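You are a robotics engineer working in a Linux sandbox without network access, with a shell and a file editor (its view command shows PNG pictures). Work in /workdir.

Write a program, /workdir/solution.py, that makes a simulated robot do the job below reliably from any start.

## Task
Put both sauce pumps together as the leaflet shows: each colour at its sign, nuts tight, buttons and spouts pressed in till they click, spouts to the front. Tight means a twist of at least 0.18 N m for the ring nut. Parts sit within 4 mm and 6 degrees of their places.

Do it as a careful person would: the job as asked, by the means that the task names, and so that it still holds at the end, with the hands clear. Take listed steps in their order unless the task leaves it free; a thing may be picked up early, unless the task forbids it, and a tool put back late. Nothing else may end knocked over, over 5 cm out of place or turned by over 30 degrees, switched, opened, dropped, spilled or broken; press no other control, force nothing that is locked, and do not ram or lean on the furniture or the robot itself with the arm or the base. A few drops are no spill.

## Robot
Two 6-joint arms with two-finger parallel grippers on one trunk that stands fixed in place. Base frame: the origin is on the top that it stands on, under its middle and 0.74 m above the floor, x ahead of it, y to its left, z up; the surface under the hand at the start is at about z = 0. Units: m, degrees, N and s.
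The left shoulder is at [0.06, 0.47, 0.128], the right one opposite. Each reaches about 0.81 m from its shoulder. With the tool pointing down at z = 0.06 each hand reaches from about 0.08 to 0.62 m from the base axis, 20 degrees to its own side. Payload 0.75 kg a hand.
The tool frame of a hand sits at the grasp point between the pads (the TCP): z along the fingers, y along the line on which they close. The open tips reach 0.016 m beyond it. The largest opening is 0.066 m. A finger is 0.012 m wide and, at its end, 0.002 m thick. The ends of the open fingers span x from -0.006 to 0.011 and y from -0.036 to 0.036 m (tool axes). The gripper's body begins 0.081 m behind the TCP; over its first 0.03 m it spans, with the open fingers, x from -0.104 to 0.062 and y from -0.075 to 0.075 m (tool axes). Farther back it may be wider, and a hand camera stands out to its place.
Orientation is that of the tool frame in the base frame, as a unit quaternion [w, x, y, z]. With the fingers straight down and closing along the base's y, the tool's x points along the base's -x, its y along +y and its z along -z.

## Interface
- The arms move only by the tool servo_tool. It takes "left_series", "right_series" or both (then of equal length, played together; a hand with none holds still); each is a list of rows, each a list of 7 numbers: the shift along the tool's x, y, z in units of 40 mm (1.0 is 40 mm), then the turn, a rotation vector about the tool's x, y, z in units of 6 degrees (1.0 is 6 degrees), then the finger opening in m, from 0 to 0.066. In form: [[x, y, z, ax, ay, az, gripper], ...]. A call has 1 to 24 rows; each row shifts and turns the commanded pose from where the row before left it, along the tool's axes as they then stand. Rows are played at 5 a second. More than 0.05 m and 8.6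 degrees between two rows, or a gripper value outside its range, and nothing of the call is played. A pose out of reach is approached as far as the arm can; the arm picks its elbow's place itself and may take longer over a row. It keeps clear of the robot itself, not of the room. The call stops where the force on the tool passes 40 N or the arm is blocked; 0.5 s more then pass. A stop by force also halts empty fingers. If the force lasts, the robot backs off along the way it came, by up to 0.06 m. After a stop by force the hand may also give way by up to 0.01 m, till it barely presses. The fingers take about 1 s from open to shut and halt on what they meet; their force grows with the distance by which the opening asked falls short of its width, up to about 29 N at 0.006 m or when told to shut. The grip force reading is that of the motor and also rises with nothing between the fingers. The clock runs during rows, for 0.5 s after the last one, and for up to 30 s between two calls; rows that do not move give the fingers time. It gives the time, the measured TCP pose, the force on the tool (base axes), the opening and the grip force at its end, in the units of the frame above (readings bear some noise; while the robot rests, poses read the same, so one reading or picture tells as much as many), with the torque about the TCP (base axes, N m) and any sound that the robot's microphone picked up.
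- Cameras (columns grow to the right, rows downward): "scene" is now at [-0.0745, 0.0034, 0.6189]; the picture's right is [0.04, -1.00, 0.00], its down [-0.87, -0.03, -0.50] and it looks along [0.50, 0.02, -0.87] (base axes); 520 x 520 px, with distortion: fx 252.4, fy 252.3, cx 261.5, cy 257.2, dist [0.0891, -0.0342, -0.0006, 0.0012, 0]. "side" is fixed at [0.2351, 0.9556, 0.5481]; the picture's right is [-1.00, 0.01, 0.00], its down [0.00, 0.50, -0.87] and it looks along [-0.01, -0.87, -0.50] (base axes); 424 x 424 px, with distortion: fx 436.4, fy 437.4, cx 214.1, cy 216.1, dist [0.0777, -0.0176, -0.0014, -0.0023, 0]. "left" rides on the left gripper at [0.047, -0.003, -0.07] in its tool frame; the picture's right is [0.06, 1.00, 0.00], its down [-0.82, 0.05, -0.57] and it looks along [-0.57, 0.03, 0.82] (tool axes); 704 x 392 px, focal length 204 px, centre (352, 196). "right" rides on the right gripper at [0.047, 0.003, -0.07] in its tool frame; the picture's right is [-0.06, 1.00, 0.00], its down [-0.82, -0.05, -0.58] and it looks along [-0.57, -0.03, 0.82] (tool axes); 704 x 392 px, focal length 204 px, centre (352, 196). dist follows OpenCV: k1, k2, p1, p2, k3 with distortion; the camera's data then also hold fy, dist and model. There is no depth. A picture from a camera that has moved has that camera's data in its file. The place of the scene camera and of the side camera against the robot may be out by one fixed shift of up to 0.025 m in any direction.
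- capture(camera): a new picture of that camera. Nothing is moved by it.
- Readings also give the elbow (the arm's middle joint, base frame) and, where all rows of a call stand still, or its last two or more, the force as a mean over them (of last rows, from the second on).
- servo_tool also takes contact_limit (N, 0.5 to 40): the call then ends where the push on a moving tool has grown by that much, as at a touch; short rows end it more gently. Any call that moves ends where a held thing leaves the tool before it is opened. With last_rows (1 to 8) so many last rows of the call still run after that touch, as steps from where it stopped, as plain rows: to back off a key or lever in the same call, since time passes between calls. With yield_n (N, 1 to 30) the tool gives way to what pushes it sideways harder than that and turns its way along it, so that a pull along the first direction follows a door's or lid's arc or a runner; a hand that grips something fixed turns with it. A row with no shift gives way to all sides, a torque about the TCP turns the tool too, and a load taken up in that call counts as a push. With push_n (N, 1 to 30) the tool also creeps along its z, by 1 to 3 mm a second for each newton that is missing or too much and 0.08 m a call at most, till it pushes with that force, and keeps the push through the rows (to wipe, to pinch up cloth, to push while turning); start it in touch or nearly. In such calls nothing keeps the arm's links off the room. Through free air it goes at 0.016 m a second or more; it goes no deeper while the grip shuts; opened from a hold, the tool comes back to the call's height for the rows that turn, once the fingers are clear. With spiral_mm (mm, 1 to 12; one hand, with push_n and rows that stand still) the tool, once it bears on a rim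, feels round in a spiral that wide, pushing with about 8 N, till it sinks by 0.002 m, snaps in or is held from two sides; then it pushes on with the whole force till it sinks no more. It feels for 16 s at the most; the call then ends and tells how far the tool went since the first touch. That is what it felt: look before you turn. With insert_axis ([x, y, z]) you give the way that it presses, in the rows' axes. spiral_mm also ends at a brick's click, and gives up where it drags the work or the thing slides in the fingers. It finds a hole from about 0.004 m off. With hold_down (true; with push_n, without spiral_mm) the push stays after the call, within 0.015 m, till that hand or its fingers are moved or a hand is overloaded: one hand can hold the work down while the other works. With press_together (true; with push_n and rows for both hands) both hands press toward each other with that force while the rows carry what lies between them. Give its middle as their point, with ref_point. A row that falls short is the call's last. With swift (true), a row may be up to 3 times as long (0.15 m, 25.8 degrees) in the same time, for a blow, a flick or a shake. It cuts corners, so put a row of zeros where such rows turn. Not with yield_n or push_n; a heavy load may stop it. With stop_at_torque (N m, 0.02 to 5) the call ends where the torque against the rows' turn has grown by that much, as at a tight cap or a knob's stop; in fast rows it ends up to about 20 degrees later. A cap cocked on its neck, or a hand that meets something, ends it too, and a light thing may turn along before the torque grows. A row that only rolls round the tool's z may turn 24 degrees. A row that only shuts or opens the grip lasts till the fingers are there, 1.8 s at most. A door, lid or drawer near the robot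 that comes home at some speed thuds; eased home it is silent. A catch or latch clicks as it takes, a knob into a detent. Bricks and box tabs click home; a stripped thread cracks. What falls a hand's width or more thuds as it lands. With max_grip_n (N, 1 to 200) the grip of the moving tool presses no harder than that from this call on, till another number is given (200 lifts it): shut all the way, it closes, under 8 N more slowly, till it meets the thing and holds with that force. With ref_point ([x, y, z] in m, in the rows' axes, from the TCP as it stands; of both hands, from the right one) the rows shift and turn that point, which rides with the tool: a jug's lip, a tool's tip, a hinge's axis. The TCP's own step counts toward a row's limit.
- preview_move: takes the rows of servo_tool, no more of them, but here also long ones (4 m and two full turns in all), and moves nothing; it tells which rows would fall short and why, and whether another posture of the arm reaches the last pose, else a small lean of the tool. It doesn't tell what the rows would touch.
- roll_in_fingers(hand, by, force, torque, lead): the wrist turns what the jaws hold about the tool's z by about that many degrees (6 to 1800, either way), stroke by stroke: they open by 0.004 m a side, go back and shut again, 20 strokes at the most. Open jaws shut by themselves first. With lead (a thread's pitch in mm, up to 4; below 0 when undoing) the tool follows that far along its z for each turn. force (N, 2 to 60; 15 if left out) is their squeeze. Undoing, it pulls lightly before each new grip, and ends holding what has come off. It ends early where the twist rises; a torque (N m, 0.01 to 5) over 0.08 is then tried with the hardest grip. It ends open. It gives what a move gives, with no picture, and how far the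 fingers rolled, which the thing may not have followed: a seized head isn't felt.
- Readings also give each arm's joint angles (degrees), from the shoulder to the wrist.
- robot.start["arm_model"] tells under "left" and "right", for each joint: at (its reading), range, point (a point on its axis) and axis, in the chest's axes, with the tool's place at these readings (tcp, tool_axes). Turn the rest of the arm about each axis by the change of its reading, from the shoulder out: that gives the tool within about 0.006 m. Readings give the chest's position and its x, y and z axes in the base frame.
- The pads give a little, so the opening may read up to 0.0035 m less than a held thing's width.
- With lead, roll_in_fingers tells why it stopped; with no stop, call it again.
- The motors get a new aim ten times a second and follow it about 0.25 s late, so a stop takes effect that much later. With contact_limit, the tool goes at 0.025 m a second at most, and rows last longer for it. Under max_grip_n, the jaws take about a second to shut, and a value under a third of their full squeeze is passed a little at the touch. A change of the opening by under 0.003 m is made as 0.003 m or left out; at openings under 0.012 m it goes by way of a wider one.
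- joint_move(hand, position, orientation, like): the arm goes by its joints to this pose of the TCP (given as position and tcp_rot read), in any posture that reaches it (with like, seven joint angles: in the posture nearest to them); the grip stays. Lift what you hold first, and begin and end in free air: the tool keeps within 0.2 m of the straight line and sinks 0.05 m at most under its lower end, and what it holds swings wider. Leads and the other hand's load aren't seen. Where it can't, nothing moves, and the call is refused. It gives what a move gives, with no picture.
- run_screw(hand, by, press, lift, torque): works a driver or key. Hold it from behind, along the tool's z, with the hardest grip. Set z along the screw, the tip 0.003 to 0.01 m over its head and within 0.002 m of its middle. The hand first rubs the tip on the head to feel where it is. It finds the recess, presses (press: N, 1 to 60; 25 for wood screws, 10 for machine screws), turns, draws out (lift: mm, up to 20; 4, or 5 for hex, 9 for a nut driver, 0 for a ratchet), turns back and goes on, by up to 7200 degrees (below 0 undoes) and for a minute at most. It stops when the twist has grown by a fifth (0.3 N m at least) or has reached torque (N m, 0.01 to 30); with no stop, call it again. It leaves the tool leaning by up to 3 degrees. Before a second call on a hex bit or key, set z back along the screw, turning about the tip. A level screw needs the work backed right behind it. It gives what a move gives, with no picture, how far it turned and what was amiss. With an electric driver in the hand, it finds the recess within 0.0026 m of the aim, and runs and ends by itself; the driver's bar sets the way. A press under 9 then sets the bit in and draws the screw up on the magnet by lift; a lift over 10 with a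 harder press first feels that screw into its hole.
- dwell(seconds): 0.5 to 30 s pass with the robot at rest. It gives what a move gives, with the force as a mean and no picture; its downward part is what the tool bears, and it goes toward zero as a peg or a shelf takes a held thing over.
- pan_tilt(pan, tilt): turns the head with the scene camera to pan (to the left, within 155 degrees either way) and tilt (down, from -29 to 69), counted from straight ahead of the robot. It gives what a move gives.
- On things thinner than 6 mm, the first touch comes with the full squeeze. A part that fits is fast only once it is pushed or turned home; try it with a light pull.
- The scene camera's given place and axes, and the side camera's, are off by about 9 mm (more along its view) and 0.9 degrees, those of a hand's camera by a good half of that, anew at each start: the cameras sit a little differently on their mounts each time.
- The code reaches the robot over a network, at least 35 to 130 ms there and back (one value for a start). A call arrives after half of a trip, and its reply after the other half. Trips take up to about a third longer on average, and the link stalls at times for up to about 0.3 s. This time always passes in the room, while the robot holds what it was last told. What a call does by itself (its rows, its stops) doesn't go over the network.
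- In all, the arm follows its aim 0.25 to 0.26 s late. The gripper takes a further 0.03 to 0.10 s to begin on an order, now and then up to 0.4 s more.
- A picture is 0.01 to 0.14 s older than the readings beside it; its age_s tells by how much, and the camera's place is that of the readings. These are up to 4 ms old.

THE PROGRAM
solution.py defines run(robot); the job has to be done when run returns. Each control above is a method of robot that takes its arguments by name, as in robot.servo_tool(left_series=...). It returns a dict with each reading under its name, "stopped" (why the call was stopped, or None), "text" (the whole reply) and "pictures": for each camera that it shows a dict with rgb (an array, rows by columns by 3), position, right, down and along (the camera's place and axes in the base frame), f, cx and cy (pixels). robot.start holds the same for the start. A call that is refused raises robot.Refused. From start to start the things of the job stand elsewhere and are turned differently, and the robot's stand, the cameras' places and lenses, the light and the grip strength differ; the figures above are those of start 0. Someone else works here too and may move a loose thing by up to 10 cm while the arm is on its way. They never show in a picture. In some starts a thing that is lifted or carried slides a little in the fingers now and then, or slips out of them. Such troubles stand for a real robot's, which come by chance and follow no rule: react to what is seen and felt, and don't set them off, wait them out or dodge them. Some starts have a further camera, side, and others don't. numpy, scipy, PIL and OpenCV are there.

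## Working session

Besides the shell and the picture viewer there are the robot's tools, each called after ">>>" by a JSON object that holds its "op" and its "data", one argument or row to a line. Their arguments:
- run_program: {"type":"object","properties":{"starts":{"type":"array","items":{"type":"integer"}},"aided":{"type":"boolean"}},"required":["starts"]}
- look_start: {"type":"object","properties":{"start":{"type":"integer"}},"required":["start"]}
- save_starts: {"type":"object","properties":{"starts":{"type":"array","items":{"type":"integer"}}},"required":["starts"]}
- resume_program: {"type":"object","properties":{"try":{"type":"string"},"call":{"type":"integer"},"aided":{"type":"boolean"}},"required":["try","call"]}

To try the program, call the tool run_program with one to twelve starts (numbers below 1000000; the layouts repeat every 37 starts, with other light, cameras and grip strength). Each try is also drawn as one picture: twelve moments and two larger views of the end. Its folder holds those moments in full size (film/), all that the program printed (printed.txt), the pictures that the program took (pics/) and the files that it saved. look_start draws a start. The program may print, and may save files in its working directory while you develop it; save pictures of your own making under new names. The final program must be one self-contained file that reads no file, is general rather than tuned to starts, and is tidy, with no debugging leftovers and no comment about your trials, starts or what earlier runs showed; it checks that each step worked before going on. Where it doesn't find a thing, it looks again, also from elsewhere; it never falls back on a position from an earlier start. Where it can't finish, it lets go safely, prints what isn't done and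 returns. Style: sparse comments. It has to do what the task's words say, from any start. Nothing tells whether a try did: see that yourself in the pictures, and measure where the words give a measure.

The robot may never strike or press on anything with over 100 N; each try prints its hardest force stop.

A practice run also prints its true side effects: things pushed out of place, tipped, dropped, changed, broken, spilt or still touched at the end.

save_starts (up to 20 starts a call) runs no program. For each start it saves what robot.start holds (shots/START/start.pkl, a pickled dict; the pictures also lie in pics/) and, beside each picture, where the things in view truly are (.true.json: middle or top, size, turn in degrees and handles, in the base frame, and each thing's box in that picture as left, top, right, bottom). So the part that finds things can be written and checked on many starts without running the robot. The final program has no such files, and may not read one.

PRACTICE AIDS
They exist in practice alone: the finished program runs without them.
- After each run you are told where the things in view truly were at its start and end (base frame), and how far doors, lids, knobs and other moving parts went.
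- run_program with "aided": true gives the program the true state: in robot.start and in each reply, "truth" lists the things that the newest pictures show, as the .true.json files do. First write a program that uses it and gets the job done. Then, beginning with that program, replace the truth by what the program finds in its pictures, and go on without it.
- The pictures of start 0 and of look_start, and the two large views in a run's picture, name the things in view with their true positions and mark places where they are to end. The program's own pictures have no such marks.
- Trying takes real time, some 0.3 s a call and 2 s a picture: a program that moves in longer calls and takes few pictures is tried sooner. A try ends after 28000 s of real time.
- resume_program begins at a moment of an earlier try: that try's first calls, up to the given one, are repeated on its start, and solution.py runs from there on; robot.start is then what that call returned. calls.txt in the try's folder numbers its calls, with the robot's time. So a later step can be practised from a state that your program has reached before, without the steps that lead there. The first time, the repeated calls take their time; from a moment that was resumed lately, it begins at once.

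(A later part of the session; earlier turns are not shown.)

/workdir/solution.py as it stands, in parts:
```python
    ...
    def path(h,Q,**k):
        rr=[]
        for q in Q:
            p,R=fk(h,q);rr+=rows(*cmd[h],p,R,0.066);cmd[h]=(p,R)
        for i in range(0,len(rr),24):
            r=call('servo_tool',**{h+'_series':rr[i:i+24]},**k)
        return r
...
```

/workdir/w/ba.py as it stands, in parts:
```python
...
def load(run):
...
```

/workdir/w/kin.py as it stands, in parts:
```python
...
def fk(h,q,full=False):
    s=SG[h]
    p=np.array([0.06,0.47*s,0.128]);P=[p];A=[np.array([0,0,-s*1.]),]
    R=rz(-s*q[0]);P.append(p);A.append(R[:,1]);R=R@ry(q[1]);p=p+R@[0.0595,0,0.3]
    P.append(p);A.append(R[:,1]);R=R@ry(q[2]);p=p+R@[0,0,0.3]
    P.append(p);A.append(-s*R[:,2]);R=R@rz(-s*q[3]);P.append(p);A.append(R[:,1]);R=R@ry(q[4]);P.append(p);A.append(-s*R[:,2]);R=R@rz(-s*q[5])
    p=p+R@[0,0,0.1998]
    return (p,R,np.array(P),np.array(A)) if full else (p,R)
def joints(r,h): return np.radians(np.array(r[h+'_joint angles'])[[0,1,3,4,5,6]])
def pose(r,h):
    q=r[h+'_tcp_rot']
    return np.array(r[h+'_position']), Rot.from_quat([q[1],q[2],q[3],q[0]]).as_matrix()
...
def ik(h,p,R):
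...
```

```bash
cd /workdir; python3 - <<'E'
import sys,glob;sys.path.insert(0,'w')
from kin import *
np.set_printoptions(precision=2,suppress=True,linewidth=200,floatmode='fixed',sign=' ')
L=pickle.load(open(sorted(glob.glob('runs/*_start0'))[-1]+'/log.pkl','rb'))
h='left'
q00=None
for i,(n,k,r,t,cmd) in enumerate(L[1:]):
    if t=='touch': break
    qc=ik(h,*cmd[h]);q=ik(h,*pose(r,h))
    p,R,P,A=fk(h,q,True);tau=np.array([A[j]@(np.cross(p-P[j],r['left_contact_force'])+r['left_moment']) for j in range(6)])
    if t=='jm': q00=qc
    if t=='ramp' and i%2: continue
    if t=='step' and i%2: continue
    print(t,np.degrees(qc-q00),np.degrees(q-qc),tau)
E
```

```text
jm [ 0.00  0.00  0.00  0.00  0.00  0.00] [ 0.16  1.51 -0.30  0.02  0.32  0.26] [ 0.25 -0.23 -4.25  0.20 -2.31  0.07]
jm [ 0.00  0.00  0.00  0.00  0.00  0.00] [ 0.08  1.26  0.11  0.03  0.17  0.18] [ 0.15 -0.08 -3.94  0.07 -2.23  0.00]
jm [ 0.00  0.00  0.00  0.00  0.00  0.00] [ 0.06  1.22  0.18  0.03  0.13  0.16] [ 0.22 -0.20 -2.83  0.10 -1.51  0.03]
jm [ 0.00  0.00  0.00  0.00  0.00  0.00] [ 0.03  1.17  0.23  0.04  0.14  0.13] [ 0.22  0.55 -2.23  0.20 -1.62  0.10]
jm [ 0.00  0.00  0.00  0.00  0.00  0.00] [ 0.03  1.14  0.27  0.04  0.12  0.13] [ 0.16  0.56 -1.63  0.11 -1.25  0.04]
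ramp [ 0.20  0.30 -0.30  0.20  0.20  0.20] [-0.04  0.81  0.60 -0.09 -0.14  0.05] [-0.46  0.17 -1.69 -0.29 -0.87  0.00]
ramp [ 0.40  0.60 -0.60  0.40  0.40  0.40] [-0.12  0.48  0.81 -0.07 -0.08 -0.16] [-0.31  1.31  2.89 -0.35  0.73 -0.06]
ramp [ 0.60  0.90 -0.90  0.60  0.60  0.60] [-0.00  0.16  0.97 -0.04 -0.31  0.05] [-0.08  1.38  4.18 -0.14  1.55 -0.01]
ramp [ 0.80  1.20 -1.20  0.80  0.80  0.80] [ 0.08 -0.07  0.91 -0.06 -0.10  0.12] [-0.37  1.22  5.01 -0.37  2.20  0.00]
ramp [ 1.00  1.50 -1.50  1.00  1.00  1.00] [ 0.07 -0.31  1.09 -0.19 -0.30  0.10] [-0.28  1.00  4.66 -0.15  2.18 -0.01]
ramp [ 1.20  1.80 -1.80  1.20  1.20  1.20] [-0.09 -0.26  0.92 -0.11 -0.16 -0.08] [-0.08  0.67  3.76 -0.17  1.87 -0.03]
ramp [ 1.00  1.50 -1.50  1.00  1.00  1.00] [ 0.03  0.10  0.50  0.11  0.09  0.05] [ 0.13  0.35  2.76 -0.00  1.33  0.00]
ramp [ 0.80  1.20 -1.20  0.80  0.80  0.80] [ 0.07  0.43  0.16  0.07  0.35  0.10] [-0.26  0.09 -0.17 -0.15  0.20 -0.02]
ramp [ 0.60  0.90 -0.90  0.60  0.60  0.60] [ 0.23  0.70 -0.10  0.15  0.35  0.27] [ 0.30 -1.39 -3.57  0.30 -1.12  0.06]
ramp [ 0.40  0.60 -0.60  0.40  0.40  0.40] [ 0.12  0.97 -0.28  0.23  0.42  0.28] [ 0.17 -0.71 -3.27  0.23 -1.36  0.05]
ramp [ 0.20  0.30 -0.30  0.20  0.20  0.20] [ 0.12  1.30 -0.17 -0.20  0.21  0.11] [-0.23 -0.33 -3.93 -0.11 -2.01 -0.00]
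ramp [ 0.00  0.00  0.00  0.00  0.00  0.00] [ 0.01  1.50 -0.10  0.11  0.24 -0.01] [ 0.28 -0.19 -4.22  0.12 -2.36  0.01]
ramp [-0.20 -0.30  0.30 -0.20 -0.20 -0.20] [ 0.13  1.53 -0.09  0.04  0.17  0.14] [ 0.17 -0.54 -4.41  0.24 -2.19  0.05]
ramp [-0.40 -0.60  0.60 -0.40 -0.40 -0.40] [ 0.17  1.78 -0.28  0.16  0.37  0.18] [ 0.18 -0.43 -4.12  0.20 -2.11  0.02]
ramp [-0.60 -0.90  0.90 -0.60 -0.60 -0.60] [ 0.10  1.72 -0.47  0.12  0.58  0.11] [ 0.23 -0.56 -4.61  0.20 -2.40  0.01]
ramp [-0.80 -1.20  1.20 -0.80 -0.80 -0.80] [ 0.34  1.70 -0.41  0.03  0.52  0.38] [ 0.30 -0.63 -4.39  0.25 -2.13 -0.01]
ramp [-1.00 -1.50  1.50 -1.00 -1.00 -1.00] [ 0.14  1.70 -0.42  0.18  0.52  0.19] [-0.11 -0.50 -4.48 -0.06 -2.42  0.03]
ramp [-1.20 -1.80  1.80 -1.20 -1.20 -1.20] [ 0.44  1.68 -0.26 -0.02  0.41  0.53] [ 0.30 -0.21 -4.21  0.23 -2.26  0.04]
ramp [-1.00 -1.50  1.50 -1.00 -1.00 -1.00] [ 0.22  1.34  0.08 -0.22  0.21  0.32] [-0.11 -0.24 -3.82 -0.07 -2.06 -0.01]
ramp [-0.80 -1.20  1.20 -0.80 -0.80 -0.80] [ 0.21  0.99  0.43 -0.14  0.09  0.39] [ 0.24  1.09  1.26  0.16 -0.21  0.02]
ramp [-0.60 -0.90  0.90 -0.60 -0.60 -0.60] [ 0.09  0.68  0.75 -0.26 -0.18  0.26] [-0.39  0.95  2.19 -0.29  0.52 -0.03]
ramp [-0.40 -0.60  0.60 -0.40 -0.40 -0.40] [ 0.08  0.39  0.84 -0.29 -0.30  0.23] [-0.50  1.17  4.31 -0.38  1.68 -0.06]
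ramp [-0.20 -0.30  0.30 -0.20 -0.20 -0.20] [-0.02  0.11  0.85  0.16 -0.25  0.18] [ 0.14  1.07  4.33  0.10  1.82  0.01]
ramp [ 0.00  0.00  0.00  0.00  0.00  0.00] [ 0.13 -0.11  0.90 -0.25 -0.31  0.23] [-0.05  1.30  4.37 -0.01  1.66 -0.06]
dither [ 0.55 -0.92 -1.84 -1.93  1.25  1.65] [ 0.08  0.74  0.38 -0.05 -0.02  0.22] [-0.08  0.31 -0.71 -0.09 -0.82  0.04]
dither [ 0.43  0.92  0.17  1.74  1.26 -1.99] [-0.02  0.67  0.50 -0.17 -0.16  0.00] [-0.35  0.04 -1.58 -0.27 -0.90 -0.01]
dither [ 1.43 -1.87  0.92 -1.30  1.45  0.17] [-0.04  0.62  0.37  0.00  0.04 -0.21] [-0.14  0.39 -0.42 -0.12 -0.30 -0.01]
dither [-0.80 -0.31 -1.89 -1.50  0.68  0.59] [ 0.13  0.62  0.40  0.01  0.02 -0.04] [ 0.34  0.69  1.18  0.18  0.23  0.01]
dither [ 0.46 -0.47  1.99  1.92  0.74  0.60] [ 0.04  0.58  0.45 -0.05 -0.11 -0.06] [-0.27  0.55  0.10 -0.13 -0.27  0.03]
dither [ 0.75 -0.44 -1.46  0.89  0.10 -0.76] [ 0.08  0.53  0.45  0.01  0.05 -0.07] [ 0.38  0.77  1.22  0.18  0.21 -0.01]
dither [-0.06  1.56  1.74 -0.57  0.29 -0.71] [ 0.04  0.69  0.50 -0.12 -0.16  0.10] [ 0.13  0.06 -1.74 -0.00 -0.90 -0.05]
dither [ 0.38 -0.65 -0.43  1.56 -1.09  0.49] [ 0.16  0.50  0.56 -0.15  0.04  0.30] [ 0.46  0.66  0.75  0.20  0.00  0.02]
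step [-0.98 -2.10 -0.30  1.78 -1.62 -2.69] [ 0.10  1.36  0.78 -0.36  0.60  0.30] [-0.09  2.19  2.54 -0.23  0.59 -0.10]
step [-1.80  2.65 -0.81 -2.37  0.77  2.56] [ 0.35 -0.07 -0.20 -0.06  0.19  0.30] [ 0.34 -1.78 -2.24  0.17 -0.50 -0.05]
step [ 2.69 -0.24  1.55 -0.02  0.18  1.71] [-0.31  1.30 -0.16  0.13  0.47  0.07] [-0.56  0.13 -3.37 -0.30 -2.27  0.06]
step [ 2.56  2.81 -2.91  2.18  2.89  2.74] [ 0.05 -0.20  0.77 -0.15  0.01  0.34] [-0.12  1.11  4.55 -0.14  1.94 -0.00]
step [ 1.81  2.54 -1.40  0.23 -0.34  2.59] [ 0.11  0.11  0.64 -0.05  0.49  0.26] [-0.12  0.64  2.53 -0.06  1.54 -0.00]
step [ 1.55  0.08  2.57 -2.60  2.05 -2.60] [-0.20  1.27 -0.18 -0.07 -0.07  0.01] [-0.02 -0.45 -4.18 -0.16 -2.78  0.01]
step [ 2.33 -1.64 -2.25 -1.27  0.52  0.32] [ 0.09  1.29  0.73 -0.03  0.19  0.22] [-0.10  1.93  1.71 -0.01 -0.35 -0.02]
step [ 2.75 -0.78  0.32  0.56  2.09 -2.13] [-0.33  0.88  0.10  0.18 -0.16  0.01] [ 0.01 -0.53 -4.07  0.00 -2.30  0.00]
jm [ 0.00  0.00  0.00  0.00  0.00  0.00] [-0.16 -0.01  1.38 -0.09 -0.10  0.32] [ 0.38  2.36  5.68 -0.07  4.37  0.00]
jm [ 0.00  0.00  0.00  0.00  0.00  0.00] [-0.16  0.22  1.01 -0.01 -0.20 -0.01] [ 0.55  2.55  5.92 -0.13  4.15 -0.02]
jm [ 0.00  0.00  0.00  0.00  0.00  0.00] [-0.12  0.21  1.00 -0.05 -0.31 -0.05] [ 0.22  1.54  4.37 -0.11  3.22  0.05]
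jm [ 0.00  0.00  0.00  0.00  0.00  0.00] [-0.09  0.31  0.90 -0.06 -0.31 -0.02] [ 0.05  0.49  3.03 -0.12  2.51  0.02]
jm [ 0.00  0.00  0.00  0.00  0.00  0.00] [-0.08  0.36  0.85 -0.06 -0.31 -0.01] [-0.10  0.47  2.45 -0.14  1.98  0.04]
ramp [ 0.10  0.15 -0.15  0.10  0.10  0.10] [-0.18  0.32  0.81 -0.09 -0.09 -0.11] [ 0.12  3.16  6.75 -0.25  4.66 -0.01]
ramp [ 0.30  0.45 -0.45  0.30  0.30  0.30] [-0.12  0.17  1.09 -0.09 -0.40 -0.23] [-0.26  2.20  5.73 -0.39  4.17 -0.06]
ramp [ 0.50  0.75 -0.75  0.50  0.50  0.50] [-0.24  0.20  0.84  0.01 -0.15 -0.32] [-0.09  1.19  3.47 -0.27  2.67 -0.05]
ramp [ 0.70  1.05 -1.05  0.70  0.70  0.70] [-0.13  0.54  0.39 -0.24  0.30  0.07] [ 0.90  3.08  6.66 -0.01  4.69 -0.05]
ramp [ 0.90  1.35 -1.35  0.90  0.90  0.90] [-0.08  0.46  0.43 -0.46  0.21  0.05] [ 0.31  2.10  5.68 -0.11  4.39 -0.01]
ramp [ 1.10  1.65 -1.65  1.10  1.10  1.10] [-0.05  0.32  0.70 -0.34 -0.04  0.15] [ 0.32  1.84  4.91 -0.13  3.76 -0.03]
ramp [ 1.10  1.65 -1.65  1.10  1.10  1.10] [-0.00  0.43  0.70  0.07 -0.06  0.02] [-0.29 -0.04  1.35 -0.19  1.47 -0.02]
ramp [ 0.90  1.35 -1.35  0.90  0.90  0.90] [ 0.10  0.78  0.27  0.07  0.21 -0.03] [-0.13 -1.56 -1.75  0.16 -0.70  0.04]
ramp [ 0.70  1.05 -1.05  0.70  0.70  0.70] [ 0.10  1.03  0.14  0.19  0.25 -0.05] [ 0.45 -0.03  0.75  0.16  0.75  0.05]
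ramp [ 0.50  0.75 -0.75  0.50  0.50  0.50] [ 0.15  1.39  0.17  0.23  0.16 -0.03] [ 0.14 -2.21 -4.68  0.31 -3.24  0.02]
ramp [ 0.30  0.45 -0.45  0.30  0.30  0.30] [ 0.04  1.64 -0.04  0.39  0.28 -0.23] [ 0.10 -2.22 -4.69  0.26 -3.30  0.03]
ramp [ 0.10  0.15 -0.15  0.10  0.10  0.10] [ 0.22  1.99 -0.01 -0.10  0.35  0.25] [-0.05 -2.32 -5.70  0.24 -4.08 -0.03]
ramp [-0.10 -0.15  0.15 -0.10 -0.10 -0.10] [ 0.26  2.25 -0.05 -0.10  0.31  0.28] [-0.16 -1.87 -5.20  0.21 -3.87  0.04]
ramp [-0.30 -0.45  0.45 -0.30 -0.30 -0.30] [ 0.20  2.49 -0.34  0.03  0.51  0.22] [-0.18 -1.53 -5.47  0.11 -4.43  0.02]
ramp [-0.50 -0.75  0.75 -0.50 -0.50 -0.50] [ 0.10  2.57  0.17  0.19  0.08  0.07] [-0.30 -1.84 -6.91  0.15 -5.43  0.06]
ramp [-0.70 -1.05  1.05 -0.70 -0.70 -0.70] [ 0.10  2.76 -0.06  0.33  0.27 -0.09] [-0.22  0.59 -3.20  0.06 -3.39  0.05]
ramp [-0.90 -1.35  1.35 -0.90 -0.90 -0.90] [ 0.08  2.54  0.24  0.23  0.05 -0.12] [ 0.17 -1.73 -6.23  0.27 -4.84  0.03]
ramp [-1.10 -1.65  1.65 -1.10 -1.10 -1.10] [ 0.21  2.48  0.33 -0.15 -0.07  0.11] [ 0.28 -1.90 -6.28  0.30 -4.80  0.01]
ramp [-1.10 -1.65  1.65 -1.10 -1.10 -1.10] [ 0.07  2.40  0.41 -0.10 -0.06 -0.03] [-0.11 -0.29 -4.19  0.02 -3.80 -0.03]
ramp [-0.90 -1.35  1.35 -0.90 -0.90 -0.90] [-0.09  1.97  0.85 -0.10 -0.34 -0.20] [-0.57  0.56 -1.62 -0.25 -1.82 -0.04]
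ramp [-0.70 -1.05  1.05 -0.70 -0.70 -0.70] [ 0.02  1.64  1.09 -0.32 -0.27 -0.08] [ 0.28  2.40  2.87 -0.05  1.42 -0.07]
ramp [-0.50 -0.75  0.75 -0.50 -0.50 -0.50] [-0.11  1.41  0.87  0.03 -0.09 -0.19] [ 0.54  2.91  4.85 -0.08  2.91 -0.05]
ramp [-0.30 -0.45  0.45 -0.30 -0.30 -0.30] [-0.08  1.00  1.11 -0.08 -0.34 -0.07] [-0.66  0.64  0.87 -0.28  0.56 -0.03]
ramp [-0.10 -0.15  0.15 -0.10 -0.10 -0.10] [-0.07  0.69  0.94 -0.21 -0.01 -0.02] [ 0.06  2.28  4.46 -0.17  3.01 -0.04]
dither [ 0.05  1.80 -1.42  1.79 -0.75 -0.31] [-0.06  1.57  0.71 -0.09 -0.36 -0.30] [-0.47 -1.64 -3.94  0.03 -2.85 -0.02]
dither [ 1.31 -0.36  0.20 -1.89  1.01  0.15] [-0.02  1.30  0.92 -0.20 -0.41 -0.04] [-0.56 -1.27 -3.14 -0.22 -2.16 -0.01]
dither [-0.68  1.15 -0.79 -0.19 -1.46 -0.39] [-0.18  1.47  0.64  0.03 -0.19 -0.02] [-0.01 -0.47 -1.65  0.00 -1.15 -0.03]
dither [-1.19 -0.95  1.00 -0.88 -0.06  1.92] [-0.03  1.42  0.70 -0.06 -0.22  0.10] [-0.20 -0.85 -3.20 -0.06 -2.40 -0.04]
dither [ 1.85  0.90  0.16 -0.89 -1.36  1.88] [-0.05  1.52  0.62 -0.05 -0.22 -0.14] [ 0.27 -1.79 -4.81  0.21 -3.48 -0.02]
dither [ 0.06 -1.54  0.49  1.11  0.45  1.67] [-0.06  1.33  0.61 -0.01 -0.06 -0.32] [ 0.34  3.43  4.77 -0.01  2.63  0.02]
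dither [-1.84  0.11 -0.16 -1.75  0.57  1.41] [-0.08  1.54  0.77 -0.11 -0.06 -0.32] [-0.05  3.53  4.34 -0.18  2.14 -0.01]
dither [ 0.37 -0.96  1.36  0.04  0.04  1.01] [-0.01  1.55  0.79 -0.26 -0.19 -0.34] [ 0.21  1.48  0.94 -0.02  0.02 -0.02]
step [-2.11  1.92  1.10  1.72 -1.85  1.81] [ 0.07  0.46  0.78 -0.20  0.32 -0.37] [ 1.06  1.91  5.38  0.06  4.28 -0.04]
step [-1.36 -2.96  0.87  1.32  2.01 -1.31] [-0.34  2.59  0.98  0.44  0.15  0.00] [-0.38  3.99  2.62 -0.21  0.36  0.04]
step [ 2.37 -0.46  0.54 -2.85  1.04  2.51] [-0.16  1.41  1.28  0.22 -0.44 -0.10] [-0.48  3.69  4.73 -0.21  2.36 -0.03]
step [ 1.99 -2.62  1.95 -2.01 -0.75 -1.10] [ 0.05  2.73  0.06  0.11  0.16 -0.28] [ 0.07  0.39 -3.02  0.13 -2.98 -0.02]
step [-2.36  0.80 -0.72  1.35  0.92 -0.41] [ 0.09  0.30  0.42 -0.07 -0.14 -0.09] [ 0.79  1.19  3.85  0.01  2.95 -0.03]
step [ 2.98 -1.54 -1.46 -2.56 -1.45  1.58] [-0.21  2.67  0.19  0.05  0.80 -0.17] [ 0.01  4.05  3.65 -0.03  1.58 -0.05]
step [ 0.52  2.04  1.36 -0.81 -0.31 -0.79] [-0.03  0.04  0.30  0.19 -0.06 -0.01] [ 0.44 -3.29 -2.81  0.29 -0.76  0.00]
step [ 2.83  1.65  1.75  1.56  0.58  2.51] [-0.10  0.12  0.19 -0.08 -0.20 -0.20] [ 0.19 -2.26 -1.70  0.07 -0.62 -0.04]
```

```bash
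cd /workdir; cat >> w/kin.py <<'E'
def best_q(r,h):
    q0=joints(r,h);p,R=pose(r,h)
    p1,R1,P,A=fk(h,q0,True)
    Jp=np.cross(A,p1-P).T;Je=np.cross(A,P[2]-P).T*[1,1,0,0,0,0]
    J=np.vstack([Jp/4e-5,A.T/6e-4,Je/4e-5,np.eye(6)/5e-4])
    e=np.r_[(p-p1)/4e-5,Rot.from_matrix(R@R1.T).as_rotvec()/6e-4,(r[h+'_elbow']-P[2])/4e-5,np.zeros(6)]
    d=np.linalg.lstsq(J,e,rcond=None)[0]
    return q0+d,e-J@d
E
python3 - <<'E'
import sys,glob;sys.path.insert(0,'w')
from kin import *
np.set_printoptions(precision=2,suppress=True,linewidth=200,floatmode='fixed',sign=' ')
L=pickle.load(open('runs/006_start0/log.pkl','rb'))
h='left'
E=[best_q(r,h)[1] for n,k,r,t,cmd in L]
print(np.mean(E,0),np.std(E,0))
for i,(n,k,r,t,cmd) in enumerate(L[78:140]):
    qc=ik(h,*cmd[h]);q=best_q(r,h)[0]
    print(t,np.degrees(q-qc),np.degrees(joints(r,h)-qc),r['left_elbow'],r['chest position'])
E
```

```text
[-0.04  0.09  0.17 -0.41 -0.35  0.73  0.35 -0.36  0.94  0.03 -0.17  0.79  0.07  0.24 -0.59] [ 1.41  1.40  1.15  1.81  1.76  1.12  5.90  5.02  6.55  1.32  1.82  2.14  1.95  2.05  1.03]
jm [-0.19 -0.04  1.43 -0.01 -0.14  0.23] [-0.20 -0.00  1.40 -0.10 -0.10  0.20] [0.151, 0.314, 0.3751] [-0.0001, -0.0001, 0.1281]
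jm [-0.12  0.19  1.04 -0.11 -0.23  0.02] [-0.10  0.30  0.90 -0.10 -0.20 -0.00] [0.1509, 0.3131, 0.3741] [-0.0001, -0.0001, 0.1281]
jm [-0.05  0.31  0.81 -0.21 -0.12 -0.04] [-0.10  0.30  0.80 -0.10 -0.10 -0.10] [0.1509, 0.3121, 0.3739] [-0.0001, -0.0001, 0.1281]
jm [-0.05  0.35  0.82 -0.14 -0.21 -0.04] [-0.10  0.40  0.70 -0.00 -0.10 -0.10] [0.1509, 0.3121, 0.3739] [-0.0001, -0.0001, 0.1281]
jm [-0.14  0.47  0.65  0.08 -0.10 -0.09] [-0.10  0.40  0.70 -0.00 -0.10 -0.10] [0.152, 0.3121, 0.3731] [-0.0001, -0.0001, 0.1281]
ramp [-0.23  0.34  0.78  0.02 -0.06 -0.19] [-0.20  0.35  0.75 -0.10 -0.10 -0.20] [0.152, 0.3121, 0.3731] [-0.0001, -0.0001, 0.1281]
ramp [ 0.01  0.26  0.79 -0.33 -0.09 -0.18] [ 0.00  0.20  0.90 -0.20 -0.20 -0.20] [0.1508, 0.3107, 0.373] [-0.0001, -0.0001, 0.1281]
ramp [-0.08  0.16  1.09 -0.19 -0.39 -0.25] [-0.10  0.15  1.05 -0.10 -0.30 -0.30] [0.1508, 0.3107, 0.373] [-0.0001, -0.0001, 0.1281]
ramp [-0.21  0.31  0.76 -0.07 -0.20 -0.31] [-0.20  0.30  0.80 -0.20 -0.20 -0.30] [0.1521, 0.3099, 0.3719] [-0.0001, -0.0001, 0.1281]
ramp [-0.29  0.16  0.93  0.13 -0.25 -0.34] [-0.20  0.15  0.95 -0.00 -0.30 -0.30] [0.1521, 0.3099, 0.3719] [-0.0001, -0.0001, 0.1281]
ramp [-0.13  0.06  1.15 -0.14 -0.48 -0.14] [-0.20  0.10  1.10 -0.10 -0.40 -0.20] [0.151, 0.3091, 0.3719] [-0.0001, -0.0001, 0.1281]
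ramp [-0.13  0.48  0.48 -0.24  0.22 -0.03] [-0.10  0.55  0.35 -0.20  0.30 -0.10] [0.1519, 0.3069, 0.3701] [-0.0001, -0.0001, 0.1281]
ramp [-0.13  0.49  0.35 -0.32  0.29 -0.03] [-0.10  0.40  0.40 -0.30  0.20 -0.10] [0.152, 0.3062, 0.369] [-0.0001, -0.0001, 0.1281]
ramp [-0.14  0.38  0.58 -0.33  0.08 -0.01] [-0.10  0.35  0.55 -0.40  0.10 -0.00] [0.152, 0.3062, 0.369] [-0.0001, -0.0001, 0.1281]
ramp [-0.15  0.37  0.69 -0.32  0.03  0.02] [-0.20  0.40  0.70 -0.30  0.00 -0.00] [0.1519, 0.305, 0.369] [-0.0001, -0.0001, 0.1281]
ramp [-0.01  0.21  0.87 -0.43 -0.18  0.14] [ 0.00  0.25  0.75 -0.40  0.00  0.10] [0.151, 0.305, 0.3689] [-0.0001, -0.0001, 0.1281]
ramp [-0.08  0.15  0.87 -0.05 -0.15 -0.20] [-0.10  0.20  0.90  0.00 -0.10 -0.20] [0.1509, 0.305, 0.3677] [-0.0001, -0.0001, 0.1281]
ramp [-0.05  0.46  0.66  0.17 -0.02 -0.07] [ 0.00  0.45  0.65  0.10  0.00 -0.10] [0.152, 0.3041, 0.368] [-0.0001, -0.0001, 0.1281]
ramp [ 0.02  0.61  0.51  0.25  0.09 -0.11] [ 0.00  0.60  0.50  0.20  0.10 -0.10] [0.152, 0.3041, 0.368] [-0.0001, -0.0001, 0.1281]
ramp [ 0.11  0.76  0.31  0.05  0.17 -0.01] [ 0.10  0.75  0.35 -0.00  0.20 -0.00] [0.152, 0.3041, 0.368] [-0.0001, -0.0001, 0.1281]
ramp [ 0.15  0.91  0.23  0.05  0.23 -0.06] [ 0.10  0.90  0.20  0.10  0.30 -0.10] [0.152, 0.3041, 0.368] [-0.0001, -0.0001, 0.1281]
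ramp [ 0.07  1.10  0.00  0.25  0.39 -0.09] [ 0.10  1.05  0.05  0.20  0.40 -0.10] [0.153, 0.3041, 0.3681] [-0.0001, -0.0001, 0.1281]
ramp [ 0.04  1.19 -0.02  0.32  0.35 -0.03] [ 0.10  1.20 -0.10  0.30  0.50 -0.10] [0.1529, 0.3049, 0.3681] [-0.0001, -0.0001, 0.1281]
ramp [ 0.13  1.33  0.27  0.28  0.07 -0.08] [ 0.10  1.35  0.15  0.30  0.10 -0.10] [0.1529, 0.3049, 0.3681] [-0.0001, -0.0001, 0.1281]
ramp [-0.02  1.52  0.08  0.44  0.21 -0.20] [ 0.00  1.50  0.10  0.40  0.20 -0.20] [0.154, 0.3049, 0.3682] [-0.0001, -0.0001, 0.1281]
ramp [ 0.04  1.67 -0.07  0.39  0.32 -0.21] [ 0.00  1.65 -0.05  0.40  0.30 -0.20] [0.154, 0.3049, 0.3682] [-0.0001, -0.0001, 0.1281]
ramp [ 0.13  1.82 -0.20 -0.20  0.40  0.11] [ 0.10  1.80 -0.20 -0.20  0.40  0.10] [0.154, 0.3049, 0.3682] [-0.0001, -0.0001, 0.1281]
ramp [ 0.22  1.97  0.02 -0.11  0.31  0.23] [ 0.20  1.95  0.05 -0.10  0.30  0.20] [0.154, 0.3049, 0.3682] [-0.0001, -0.0001, 0.1281]
ramp [ 0.24  2.11 -0.11 -0.10  0.42  0.33] [ 0.20  2.10  0.00 -0.00  0.40  0.30] [0.154, 0.3049, 0.3682] [-0.0001, -0.0001, 0.1281]
ramp [ 0.29  2.20  0.04 -0.18  0.23  0.31] [ 0.30  2.25 -0.05 -0.20  0.30  0.30] [0.154, 0.3059, 0.368] [-0.0001, -0.0001, 0.1281]
ramp [ 0.21  2.37 -0.22  0.03  0.41  0.26] [ 0.30  2.30 -0.10 -0.10  0.40  0.30] [0.1552, 0.3059, 0.3681] [-0.0001, -0.0001, 0.1281]
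ramp [ 0.20  2.53 -0.40  0.04  0.56  0.21] [ 0.20  2.45 -0.35  0.00  0.50  0.20] [0.1552, 0.3059, 0.3681] [-0.0001, -0.0001, 0.1281]
ramp [ 0.22  2.66 -0.01  0.07  0.18  0.15] [ 0.20  2.60  0.10  0.10  0.10  0.10] [0.1552, 0.3059, 0.3681] [-0.0001, -0.0001, 0.1281]
ramp [ 0.13  2.58  0.14  0.12  0.11  0.05] [ 0.10  2.55  0.15  0.20  0.10  0.00] [0.1552, 0.3071, 0.369] [-0.0001, -0.0001, 0.1281]
ramp [ 0.00  2.70 -0.00  0.36  0.23 -0.07] [-0.00  2.70  0.10  0.30  0.20 -0.10] [0.156, 0.3078, 0.3689] [-0.0001, -0.0001, 0.1281]
ramp [ 0.08  2.84 -0.18  0.37  0.38 -0.10] [ 0.10  2.75 -0.05  0.40  0.30 -0.10] [0.156, 0.3078, 0.3689] [-0.0001, -0.0001, 0.1281]
ramp [ 0.18  2.63 -0.06  0.04  0.25 -0.08] [ 0.20  2.60  0.00  0.10  0.20 -0.10] [0.155, 0.3091, 0.3701] [-0.0001, -0.0001, 0.1281]
ramp [ 0.12  2.59  0.14  0.13  0.15 -0.14] [ 0.10  2.65  0.05  0.20  0.20 -0.20] [0.155, 0.31, 0.371] [-0.0001, -0.0001, 0.1281]
ramp [ 0.18  2.73 -0.01  0.19  0.25 -0.05] [ 0.10  2.70  0.00  0.30  0.30 -0.10] [0.155, 0.31, 0.371] [-0.0001, -0.0001, 0.1281]
ramp [ 0.16  2.51  0.29 -0.04 -0.03  0.08] [ 0.20  2.45  0.35 -0.10 -0.00  0.10] [0.155, 0.312, 0.3719] [-0.0001, -0.0001, 0.1281]
ramp [ 0.17  2.65  0.13 -0.01  0.13  0.03] [ 0.20  2.60  0.20  0.00  0.10  0.00] [0.155, 0.312, 0.3719] [-0.0001, -0.0001, 0.1281]
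ramp [ 0.07  2.49  0.26 -0.11  0.08 -0.07] [ 0.10  2.45  0.35 -0.10 -0.00 -0.10] [0.155, 0.312, 0.3719] [-0.0001, -0.0001, 0.1281]
ramp [-0.02  2.32  0.39 -0.02  0.06 -0.17] [-0.00  2.20  0.50 -0.00 -0.10 -0.20] [0.155, 0.312, 0.3719] [-0.0001, -0.0001, 0.1281]
ramp [-0.10  2.16  0.54 -0.07 -0.06 -0.20] [-0.10  2.05  0.75 -0.10 -0.20 -0.20] [0.155, 0.312, 0.3719] [-0.0001, -0.0001, 0.1281]
ramp [-0.01  1.86  0.89 -0.24 -0.38 -0.17] [-0.00  1.90  0.90 -0.20 -0.30 -0.20] [0.1541, 0.3121, 0.3731] [-0.0001, -0.0001, 0.1281]
ramp [-0.02  1.71  0.97 -0.23 -0.14 -0.11] [-0.00  1.75  0.95 -0.30 -0.10 -0.10] [0.1541, 0.3121, 0.3731] [-0.0001, -0.0001, 0.1281]
ramp [-0.13  1.55  1.06 -0.14 -0.33 -0.22] [-0.10  1.60  1.10 -0.20 -0.30 -0.20] [0.1541, 0.3121, 0.3731] [-0.0001, -0.0001, 0.1281]
ramp [-0.06  1.37  0.93 -0.09 -0.15 -0.17] [-0.10  1.35  0.85  0.00 -0.10 -0.20] [0.153, 0.3119, 0.373] [-0.0001, -0.0001, 0.1281]
ramp [-0.11  1.20  0.88 -0.15 -0.09 -0.13] [-0.10  1.20  0.90 -0.10 -0.10 -0.20] [0.153, 0.3119, 0.373] [-0.0001, -0.0001, 0.1281]
ramp [-0.09  1.06  0.99 -0.08 -0.22 -0.09] [-0.00  1.05  0.95 -0.20 -0.20 -0.10] [0.153, 0.3119, 0.373] [-0.0001, -0.0001, 0.1281]
ramp [-0.03  0.84  0.90 -0.23 -0.01  0.01] [ 0.00  0.90  0.80 -0.20  0.10  0.00] [0.152, 0.312, 0.3731] [-0.0001, -0.0001, 0.1281]
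ramp [-0.01  0.78  0.77 -0.36  0.14  0.03] [ 0.00  0.75  0.85 -0.30  0.10  0.00] [0.1519, 0.311, 0.3729] [-0.0001, -0.0001, 0.1281]
ramp [-0.01  0.64  0.86 -0.36 -0.01  0.02] [ 0.00  0.60  0.90 -0.40 -0.00 -0.00] [0.1519, 0.311, 0.3729] [-0.0001, -0.0001, 0.1281]
dither [-0.07  1.66  0.56 -0.07 -0.21 -0.30] [-0.05  1.60  0.62 -0.19 -0.25 -0.29] [0.1578, 0.3012, 0.363] [-0.0001, -0.0001, 0.1281]
dither [-0.06  1.30  0.92 -0.12 -0.40 -0.07] [-0.01  1.36  0.90 -0.21 -0.31 -0.05] [0.1491, 0.3082, 0.3719] [-0.0001, -0.0001, 0.1281]
dither [-0.20  1.57  0.45  0.07 -0.01 -0.08] [-0.12  1.55  0.49 -0.01 -0.04 -0.11] [0.1589, 0.305, 0.3659] [-0.0001, -0.0001, 0.1281]
dither [-0.08  1.42  0.70  0.05 -0.22  0.06] [-0.01  1.45  0.70 -0.02 -0.24  0.08] [0.155, 0.3141, 0.373] [-0.0001, -0.0001, 0.1281]
dither [-0.06  1.49  0.66 -0.03 -0.24 -0.17] [-0.05  1.60  0.54 -0.01 -0.14 -0.18] [0.1501, 0.302, 0.3671] [-0.0001, -0.0001, 0.1281]
dither [-0.06  1.40  0.51  0.00  0.03 -0.35] [-0.06  1.34  0.61 -0.01 -0.05 -0.37] [0.15, 0.3141, 0.3748] [-0.0001, -0.0001, 0.1281]
dither [-0.02  1.61  0.63 -0.26  0.06 -0.34] [-0.06  1.59  0.66 -0.15  0.03 -0.41] [0.1589, 0.3101, 0.369] [-0.0001, -0.0001, 0.1281]
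dither [-0.08  1.53  0.83 -0.12 -0.22 -0.36] [-0.07  1.56  0.84 -0.24 -0.14 -0.31] [0.151, 0.3112, 0.3729] [-0.0001, -0.0001, 0.1281]
step [ 0.03  0.36  0.96 -0.12  0.16 -0.48] [ 0.01  0.38  0.90 -0.12  0.25 -0.51] [0.1609, 0.3091, 0.367] [-0.0001, -0.0001, 0.1281]
```

```bash
mkdir -p /workdir/src; cd /workdir; cat > src/a_base.py <<'E'
"""Puts two sauce pumps together with a two-armed robot."""
import itertools

import cv2
import numpy as np
from scipy import ndimage, sparse
from scipy.optimize import least_squares
from scipy.spatial.transform import Rotation

SIDE = {'left': 1, 'right': -1}
UP = np.array([0.0, 0.0, 1.0])
OPEN = 0.066
rad, deg, norm = np.radians, np.degrees, np.linalg.norm


class Trouble(Exception):
    """A step did not work; it may be tried again."""


# ---------------------------------------------------------------- geometry

def unit(v):
    v = np.asarray(v, float)
    return v / np.maximum(norm(v, axis=-1, keepdims=True), 1e-12)


def rx(a):
    c, s = np.cos(a), np.sin(a)
    return np.array([[1, 0, 0], [0, c, -s], [0, s, c]])


def ry(a):
    c, s = np.cos(a), np.sin(a)
    return np.array([[c, 0, s], [0, 1, 0], [-s, 0, c]])


def rz(a):
    c, s = np.cos(a), np.sin(a)
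    return np.array([[c, -s, 0], [s, c, 0], [0, 0, 1]])


def turn(v):
    return Rotation.from_rotvec(v).as_matrix()


def turn_of(R):
    return Rotation.from_matrix(R).as_rotvec()


def swing(a, b):
    """The shortest rotation that takes direction a to direction b."""
    n = np.cross(a, b)
    return turn(unit(n) * np.arctan2(norm(n), np.dot(a, b)))


def between(a, b):
    return deg(np.arctan2(norm(np.cross(a, b)), np.dot(a, b)))


def wrap(a):
    return (a + np.pi) % (2 * np.pi) - np.pi


def hand_down(yaw, pitch=0.0, lean=0.0):
    """Tool axes: fingers down, pitched toward the heading yaw, leaned sideways (degrees)."""
    return rz(rad(yaw)) @ ry(-rad(pitch)) @ np.diag([-1.0, 1.0, -1.0]) @ rx(rad(lean))


# ---------------------------------------------------------------- kinematics

UPPER_ARM = np.array([0.0595, 0.0, 0.3])
FOREARM, HAND = 0.3, 0.1998
JOINT_LOW = rad([-172, -101, 20, -172, -102, -172])
JOINT_HIGH = rad([172, 67, 170, 172, 123, 172])


def shoulder(side):
    return np.array([0.06, 0.47 * side, 0.128])


def forward(side, q):
    """TCP, tool axes, elbow and wrist."""
    R = rz(-side * q[0]) @ ry(q[1])
    elbow = shoulder(side) + R @ UPPER_ARM
    R = R @ ry(q[2])
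    wrist = elbow + FOREARM * R[:, 2]
    R = R @ rz(-side * q[3]) @ ry(q[4]) @ rz(-side * q[5])
    return wrist + HAND * R[:, 2], R, elbow, wrist


def inverse(side, p, R):
    """Joint angles with the elbow up, or None out of reach."""
    w = p - HAND * R[:, 2] - shoulder(side)
    a, b, d = norm(UPPER_ARM), FOREARM, norm(w)
    if not 0.05 < d < a + b:
        return None
    bend = np.arctan2(UPPER_ARM[0], UPPER_ARM[2])
    heading = np.arctan2(w[1], w[0])
    q1 = np.arctan2(np.hypot(w[0], w[1]), w[2]) - np.arccos((a * a + d * d - b * b) / (2 * a * d)) - bend
    q2 = np.pi - np.arccos((a * a + b * b - d * d) / (2 * a * b)) + bend
    M = (rz(heading) @ ry(q1 + q2)).T @ R
    return np.array([-side * heading, q1, q2, -side * np.arctan2(M[1, 2], M[0, 2]),
                     np.arccos(np.clip(M[2, 2], -1, 1)), -side * np.arctan2(M[2, 1], -M[2, 0])])


E
cat > src/c_calib.py <<'E'
# ---------------------------------------------------------------- pictures and calibration

class View:
    """A hand camera's picture with the place from which it was taken."""

    def __init__(self, picture, side, q, opening):
        self.rgb = np.ascontiguousarray(picture['rgb'], np.uint8)
        self.side, self.q, self.opening = side, q, opening
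        self.f = float(picture['f'])
        self.centre = np.array([picture['cx'] - 0.5, picture['cy'] - 0.5])
        self.size = np.array(self.rgb.shape[1::-1])
        u, _, w = np.linalg.svd(np.array([picture['right'], picture['down'], picture['along']], float).T)
        self.told = np.array(picture['position'], float), u @ w
        self.C, self.R = self.told

    def placed(self, errors):
        """The camera's true place, given the joints' zero errors and the mount's shift and turn."""
        p0, R0 = forward(self.side, self.q)[:2]
        p1, R1 = forward(self.side, self.q + errors[:6])[:2]
        D = R1 @ R0.T
        return p1 + D @ (self.told[0] - p0) + R1 @ errors[6:9], D @ self.told[1] @ turn(errors[9:12])

    def project(self, points):
        P = (points - self.C) @ self.R
        return self.f * P[..., :2] / np.maximum(P[..., 2:], 1e-3) + self.centre

    def rays(self, uv):
        uv = (np.asarray(uv, float) - self.centre) / self.f
        return unit(np.concatenate([uv, np.ones_like(uv[..., :1])], -1)) @ self.R.T


def match_features(views):
    """Pixel pairs that show the same spot: view numbers a, b and the pixels in each."""
    sift = cv2.SIFT_create(1500, contrastThreshold=0.012)
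    found = []
    for v in views:
        keys, d = sift.detectAndCompute(cv2.cvtColor(v.rgb, cv2.COLOR_RGB2GRAY), v.free_mask(8))
        d = np.zeros((0, 128), np.float32) if d is None else d
        found.append((np.array([k.pt for k in keys]).reshape(-1, 2) - 0.25,
                      np.sqrt(d / (d.sum(1, keepdims=True) + 1e-6))))
    pairs = []
    for a, b in itertools.combinations(range(len(views)), 2):
        (ua, da), (ub, db) = found[a], found[b]
        if min(len(ua), len(ub)) < 10:
            continue
        alike = da @ db.T
        own, best = np.arange(len(ua)), alike.argmax(1)
        first, mutual = alike[own, best], alike.argmax(0)[best] == own
        alike[own, best] = 0
        keep = mutual & (1 - first < 0.75 ** 2 * (1 - alike.max(1)))
        if keep.sum() >= 6:
            pairs.append(np.c_[np.tile([a, b], (keep.sum(), 1)), ua[keep], ub[best[keep]]])
    if not pairs:
        raise Trouble('the pictures have nothing in common')
    pairs = np.vstack(pairs)
    return pairs[:, 0].astype(int), pairs[:, 1].astype(int), pairs[:, 2:4], pairs[:, 4:]


ERROR_SPREAD = np.r_[rad([1, 1, 1, 3, 3, 3]), [0.004] * 3, rad([0.4] * 3)]
READING_NOISE = np.r_[[0.0003] * 3, rad([0.05] * 3)]


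def calibrate(views, pairs):
    """Fits both arms' errors so that the rays of matched pixels meet.

    Places the views and returns the errors by side and the points that were seen."""
    ia, ib, ua, ub = pairs
    n, f = len(views), views[0].f
    la, lb = (unit(np.c_[(u - views[0].centre) / f, np.ones(len(u))]) for u in (ua, ub))
    errors, noise = np.zeros((2, 12)), np.zeros((n, 6))
    prior = 1 / np.r_[np.tile(ERROR_SPREAD, 2), np.tile(READING_NOISE, n)] ** 2
    columns = np.c_[ia[:, None] * 6 + np.arange(6), ib[:, None] * 6 + np.arange(6)]
    crowd = np.bincount(ia * n + ib)[ia * n + ib]
    for scale in np.r_[np.geomspace(25, 0.6, 14), [0.5] * 6]:
        chain = np.c_[np.zeros((6 * n, 24)), np.eye(6 * n)]
        for i, v in enumerate(views):
            k = int(v.side < 0)
            C, R = v.placed(errors[k])
            for j, step in enumerate(1e-5 * np.eye(12)):
                C1, R1 = v.placed(errors[k] + step)
                chain[6 * i:6 * i + 6, 12 * k + j] = np.r_[C1 - C, turn_of(R1 @ R.T)] / 1e-5
            v.C, v.R = C + noise[i, :3], turn(noise[i, 3:]) @ R
        Cs, Rs = np.array([v.C for v in views]), np.array([v.R for v in views])
        a, b = np.einsum('nij,nj->ni', Rs[ia], la), np.einsum('nij,nj->ni', Rs[ib], lb)
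        t, ab = Cs[ib] - Cs[ia], np.cross(a, b)
        bt, ta = np.cross(b, t), np.cross(t, a)
        spread = np.sqrt((bt ** 2).sum(1) * la[:, 2] ** 2 + (ta ** 2).sum(1) * lb[:, 2] ** 2) / f + 1e-9
        miss = (t * ab).sum(1) / spread
        sine2 = (ab ** 2).sum(1) + 1e-9
        far_a, far_b = -(bt * ab).sum(1) / sine2, (ta * ab).sum(1) / sine2
        valid = (far_a > 0.06) & (far_b > 0.06) & (norm(t, axis=1) > 0.03)
        weight = valid / (1 + (miss / scale) ** 2) ** 2 / max(scale, 0.5) ** 2 / (1 + crowd / 100)
        by_t = ab - t * ((t * ab).sum(1) / np.maximum((t * t).sum(1), 1e-9))[:, None]
        J = np.c_[-by_t, np.cross(a, bt), by_t, np.cross(b, ta)] / spread[:, None]
        J = sparse.csr_matrix((J.ravel(), columns.ravel(), np.arange(len(J) + 1) * 12), (len(J), 6 * n))
        H = chain.T @ (J.T @ sparse.diags(weight) @ J).toarray() @ chain + np.diag(prior)
        x = np.r_[errors.ravel(), noise.ravel()]
        x = x - np.linalg.solve(H, chain.T @ (J.T @ (weight * miss)) + prior * x)
        errors, noise = x[:24].reshape(2, 12), x[24:].reshape(n, 6)
    good = valid & (np.abs(miss) < 0.7) & (sine2 > 0.03)
    points = (Cs[ia] + a * far_a[:, None] + Cs[ib] + b * far_b[:, None])[good] / 2
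    return {1: errors[0], -1: errors[1]}, points


E
cat > w/t_cal.py <<'E'
import sys,pickle,time;sys.path.insert(0,'/workdir/w')
exec(open('/workdir/src/a_base.py').read());exec(open('/workdir/src/c_calib.py').read())
import kin
np.set_printoptions(precision=2,suppress=True,linewidth=200)
m=np.full((392,704),255,np.uint8)
cv2.fillPoly(m,[np.array([[0,205],[280,140],[305,180],[215,392],[0,392]]),np.array([[704,205],[425,140],[400,180],[490,392],[704,392]])],0)
View.free_mask=lambda s,k:m
run=sys.argv[1]
V=pickle.load(open(run+'/ba.pkl','rb'))[0]
views=[View(dict(rgb=cv2.imread(v['f'])[:,:,::-1],f=203.5,cx=352,cy=196,position=v['C'],right=v['R'][:,0],down=v['R'][:,1],along=v['R'][:,2]),SIDE[v['h']],kin.joints(v['r'],v['h']),.066) for v in V]
views=views[:50]+views[87:137]
t=time.time();P=match_features(views);print(len(P[0]),time.time()-t)
E,X=calibrate(views,P);print(len(X),time.time()-t)
def show(E):
    for s in E: print('  ',deg(E[s][:6]),E[s][6:9]*1000,deg(E[s][9:]))
show(E);print(np.histogram(X[:,2]*1000,np.arange(-10,14,1))[0])
rng=np.random.default_rng(0)
for k in range(5):
    idx=np.sort(np.r_[rng.choice(50,14,False),50+rng.choice(50,14,False)])
    mp=-np.ones(100,int);mp[idx]=np.arange(28);ok=(mp[P[0]]>=0)&(mp[P[1]]>=0)
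    E1,X1=calibrate([views[i] for i in idx],(mp[P[0][ok]],mp[P[1][ok]],P[2][ok],P[3][ok]))
    for s in (1,-1):
        d=np.array([np.r_[(v.placed(E1[s])[0]-v.placed(E[s])[0])*1000,deg(turn_of(v.placed(E1[s])[1]@v.placed(E[s])[1].T)),(forward(s,v.q+E1[s][:6])[0]-forward(s,v.q+E[s][:6])[0])*1000] for v in views if v.side==s])
        print(len(X1),d.mean(0),d.std(0))
E
export OMP_NUM_THREADS=1; time (python3 w/t_cal.py runs/005_start0 > w/o0.txt 2>&1 & python3 w/t_cal.py runs/005_start1 > w/o1.txt 2>&1; wait); cat w/o0.txt w/o1.txt
```

```text
112885 15.935943126678467
34980 20.554134130477905
   [ 1.59  0.36  0.28 -4.49  0.48  0.11] [ 3.55 -2.09  2.22] [-0.09  0.32  0.23]
   [ 0.26  0.68 -0.44 -0.93  1.47  2.13] [-6.11  1.93 11.73] [-0.3  -0.01  0.01]
[ 67  74  83 148 155 199 261 282 315 324 313 280 267 227 235 200 259 210 227 183 143 181 177]
3310 [ 0.28 -0.32 -0.61  0.01 -0.03  0.02  0.28 -0.36 -0.8 ] [0.12 0.12 0.12 0.01 0.01 0.02 0.12 0.1  0.12]
3310 [ 0.14  0.28  0.12 -0.07  0.04 -0.07  0.2   0.01 -0.32] [0.15 0.08 0.09 0.02 0.03 0.   0.03 0.05 0.07]
3592 [-0.06  0.78  0.8  -0.01  0.03  0.05 -0.05  0.57  0.59] [0.25 0.09 0.16 0.01 0.01 0.01 0.2  0.07 0.13]
3592 [-0.08 -0.06  0.52 -0.01 -0.03  0.07 -0.23  0.23  0.27] [0.1  0.12 0.06 0.02 0.03 0.01 0.11 0.05 0.05]
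2341 [-0.    0.34  1.51 -0.04 -0.05 -0.04 -0.11 -0.04  1.2 ] [0.15 0.12 0.09 0.01 0.02 0.01 0.08 0.08 0.05]
2341 [-0.62 -0.18  1.83  0.03  0.01  0.03 -0.4  -0.22  0.87] [0.15 0.25 0.23 0.04 0.04 0.02 0.07 0.12 0.23]
3195 [-1.26  0.52  2.12 -0.14 -0.09 -0.17 -0.97 -0.35  1.47] [0.32 0.34 0.25 0.03 0.05 0.02 0.3  0.22 0.19]
3195 [-0.79 -0.14  1.75  0.04 -0.07  0.02 -0.01 -0.12  0.43] [0.16 0.4  0.13 0.02 0.01 0.   0.04 0.02 0.1 ]
1946 [ 0.45  0.16  0.13  0.06  0.07  0.01  0.41  0.01 -0.38] [0.14 0.11 0.18 0.02 0.03 0.01 0.05 0.1  0.17]
1946 [-0.25 -0.41  0.   -0.02 -0.04  0.01  0.02 -0.47 -0.2 ] [0.15 0.15 0.14 0.01 0.01 0.01 0.17 0.04 0.13]
87223 14.38816499710083
19109 18.6745924949646
   [ 0.74 -0.03  0.25  0.25 -3.12 -1.87] [-0.8   4.99 -0.18] [-0.    0.29  0.25]
   [-0.89 -0.17 -0.21 -0.15  1.27  2.19] [-1.71 -1.89  1.59] [0.16 0.03 0.09]
[ 48  35  64  83  95 117 149 189 261 276 330 314 288 249 224 240 180 203 218 248 295 200 140]
2132 [-0.49  0.61  0.49 -0.13 -0.04 -0.   -0.37  0.43  0.85] [0.21 0.17 0.23 0.02 0.04 0.01 0.14 0.12 0.22]
2132 [-0.14  0.41  0.75 -0.02 -0.02  0.03 -0.13  0.36  0.46] [0.19 0.08 0.07 0.01 0.01 0.01 0.16 0.05 0.06]
1767 [ 1.1  -0.11 -0.13  0.04  0.06  0.08  1.16 -0.09 -0.48] [0.17 0.26 0.31 0.02 0.02 0.01 0.17 0.26 0.31]
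1767 [ 0.11  0.8  -0.92 -0.05 -0.16  0.01  0.45  0.74 -0.74] [0.29 0.18 0.21 0.06 0.03 0.02 0.27 0.23 0.21]
1181 [ 0.01  0.05 -0.17  0.   -0.01  0.08  0.27  0.26 -0.69] [0.18 0.14 0.06 0.01 0.01 0.01 0.14 0.07 0.01]
1181 [-0.17  0.6  -0.23 -0.04 -0.08  0.08 -0.1   0.22  0.3 ] [0.27 0.1  0.1  0.03 0.03 0.01 0.1  0.03 0.04]
1442 [ 0.47  0.55 -0.03 -0.05  0.02  0.03  0.31  0.51  0.35] [0.25 0.14 0.11 0.02 0.02 0.01 0.23 0.09 0.11]
1442 [ 0.27  0.43 -0.34 -0.1  -0.1   0.    0.52  0.11 -0.06] [0.17 0.13 0.12 0.03 0.04 0.01 0.03 0.17 0.09]
1362 [ 0.99  0.43 -0.82  0.03 -0.02  0.18  1.18  0.8  -0.31] [0.31 0.3  0.08 0.01 0.03 0.01 0.38 0.26 0.08]
1362 [-0.22  0.26  0.31 -0.06 -0.1   0.12 -0.01  0.58  0.1 ] [0.24 0.12 0.13 0.03 0.02 0.01 0.26 0.12 0.14]
real	0m27.602s
user	0m50.336s
sys	0m1.635s
```

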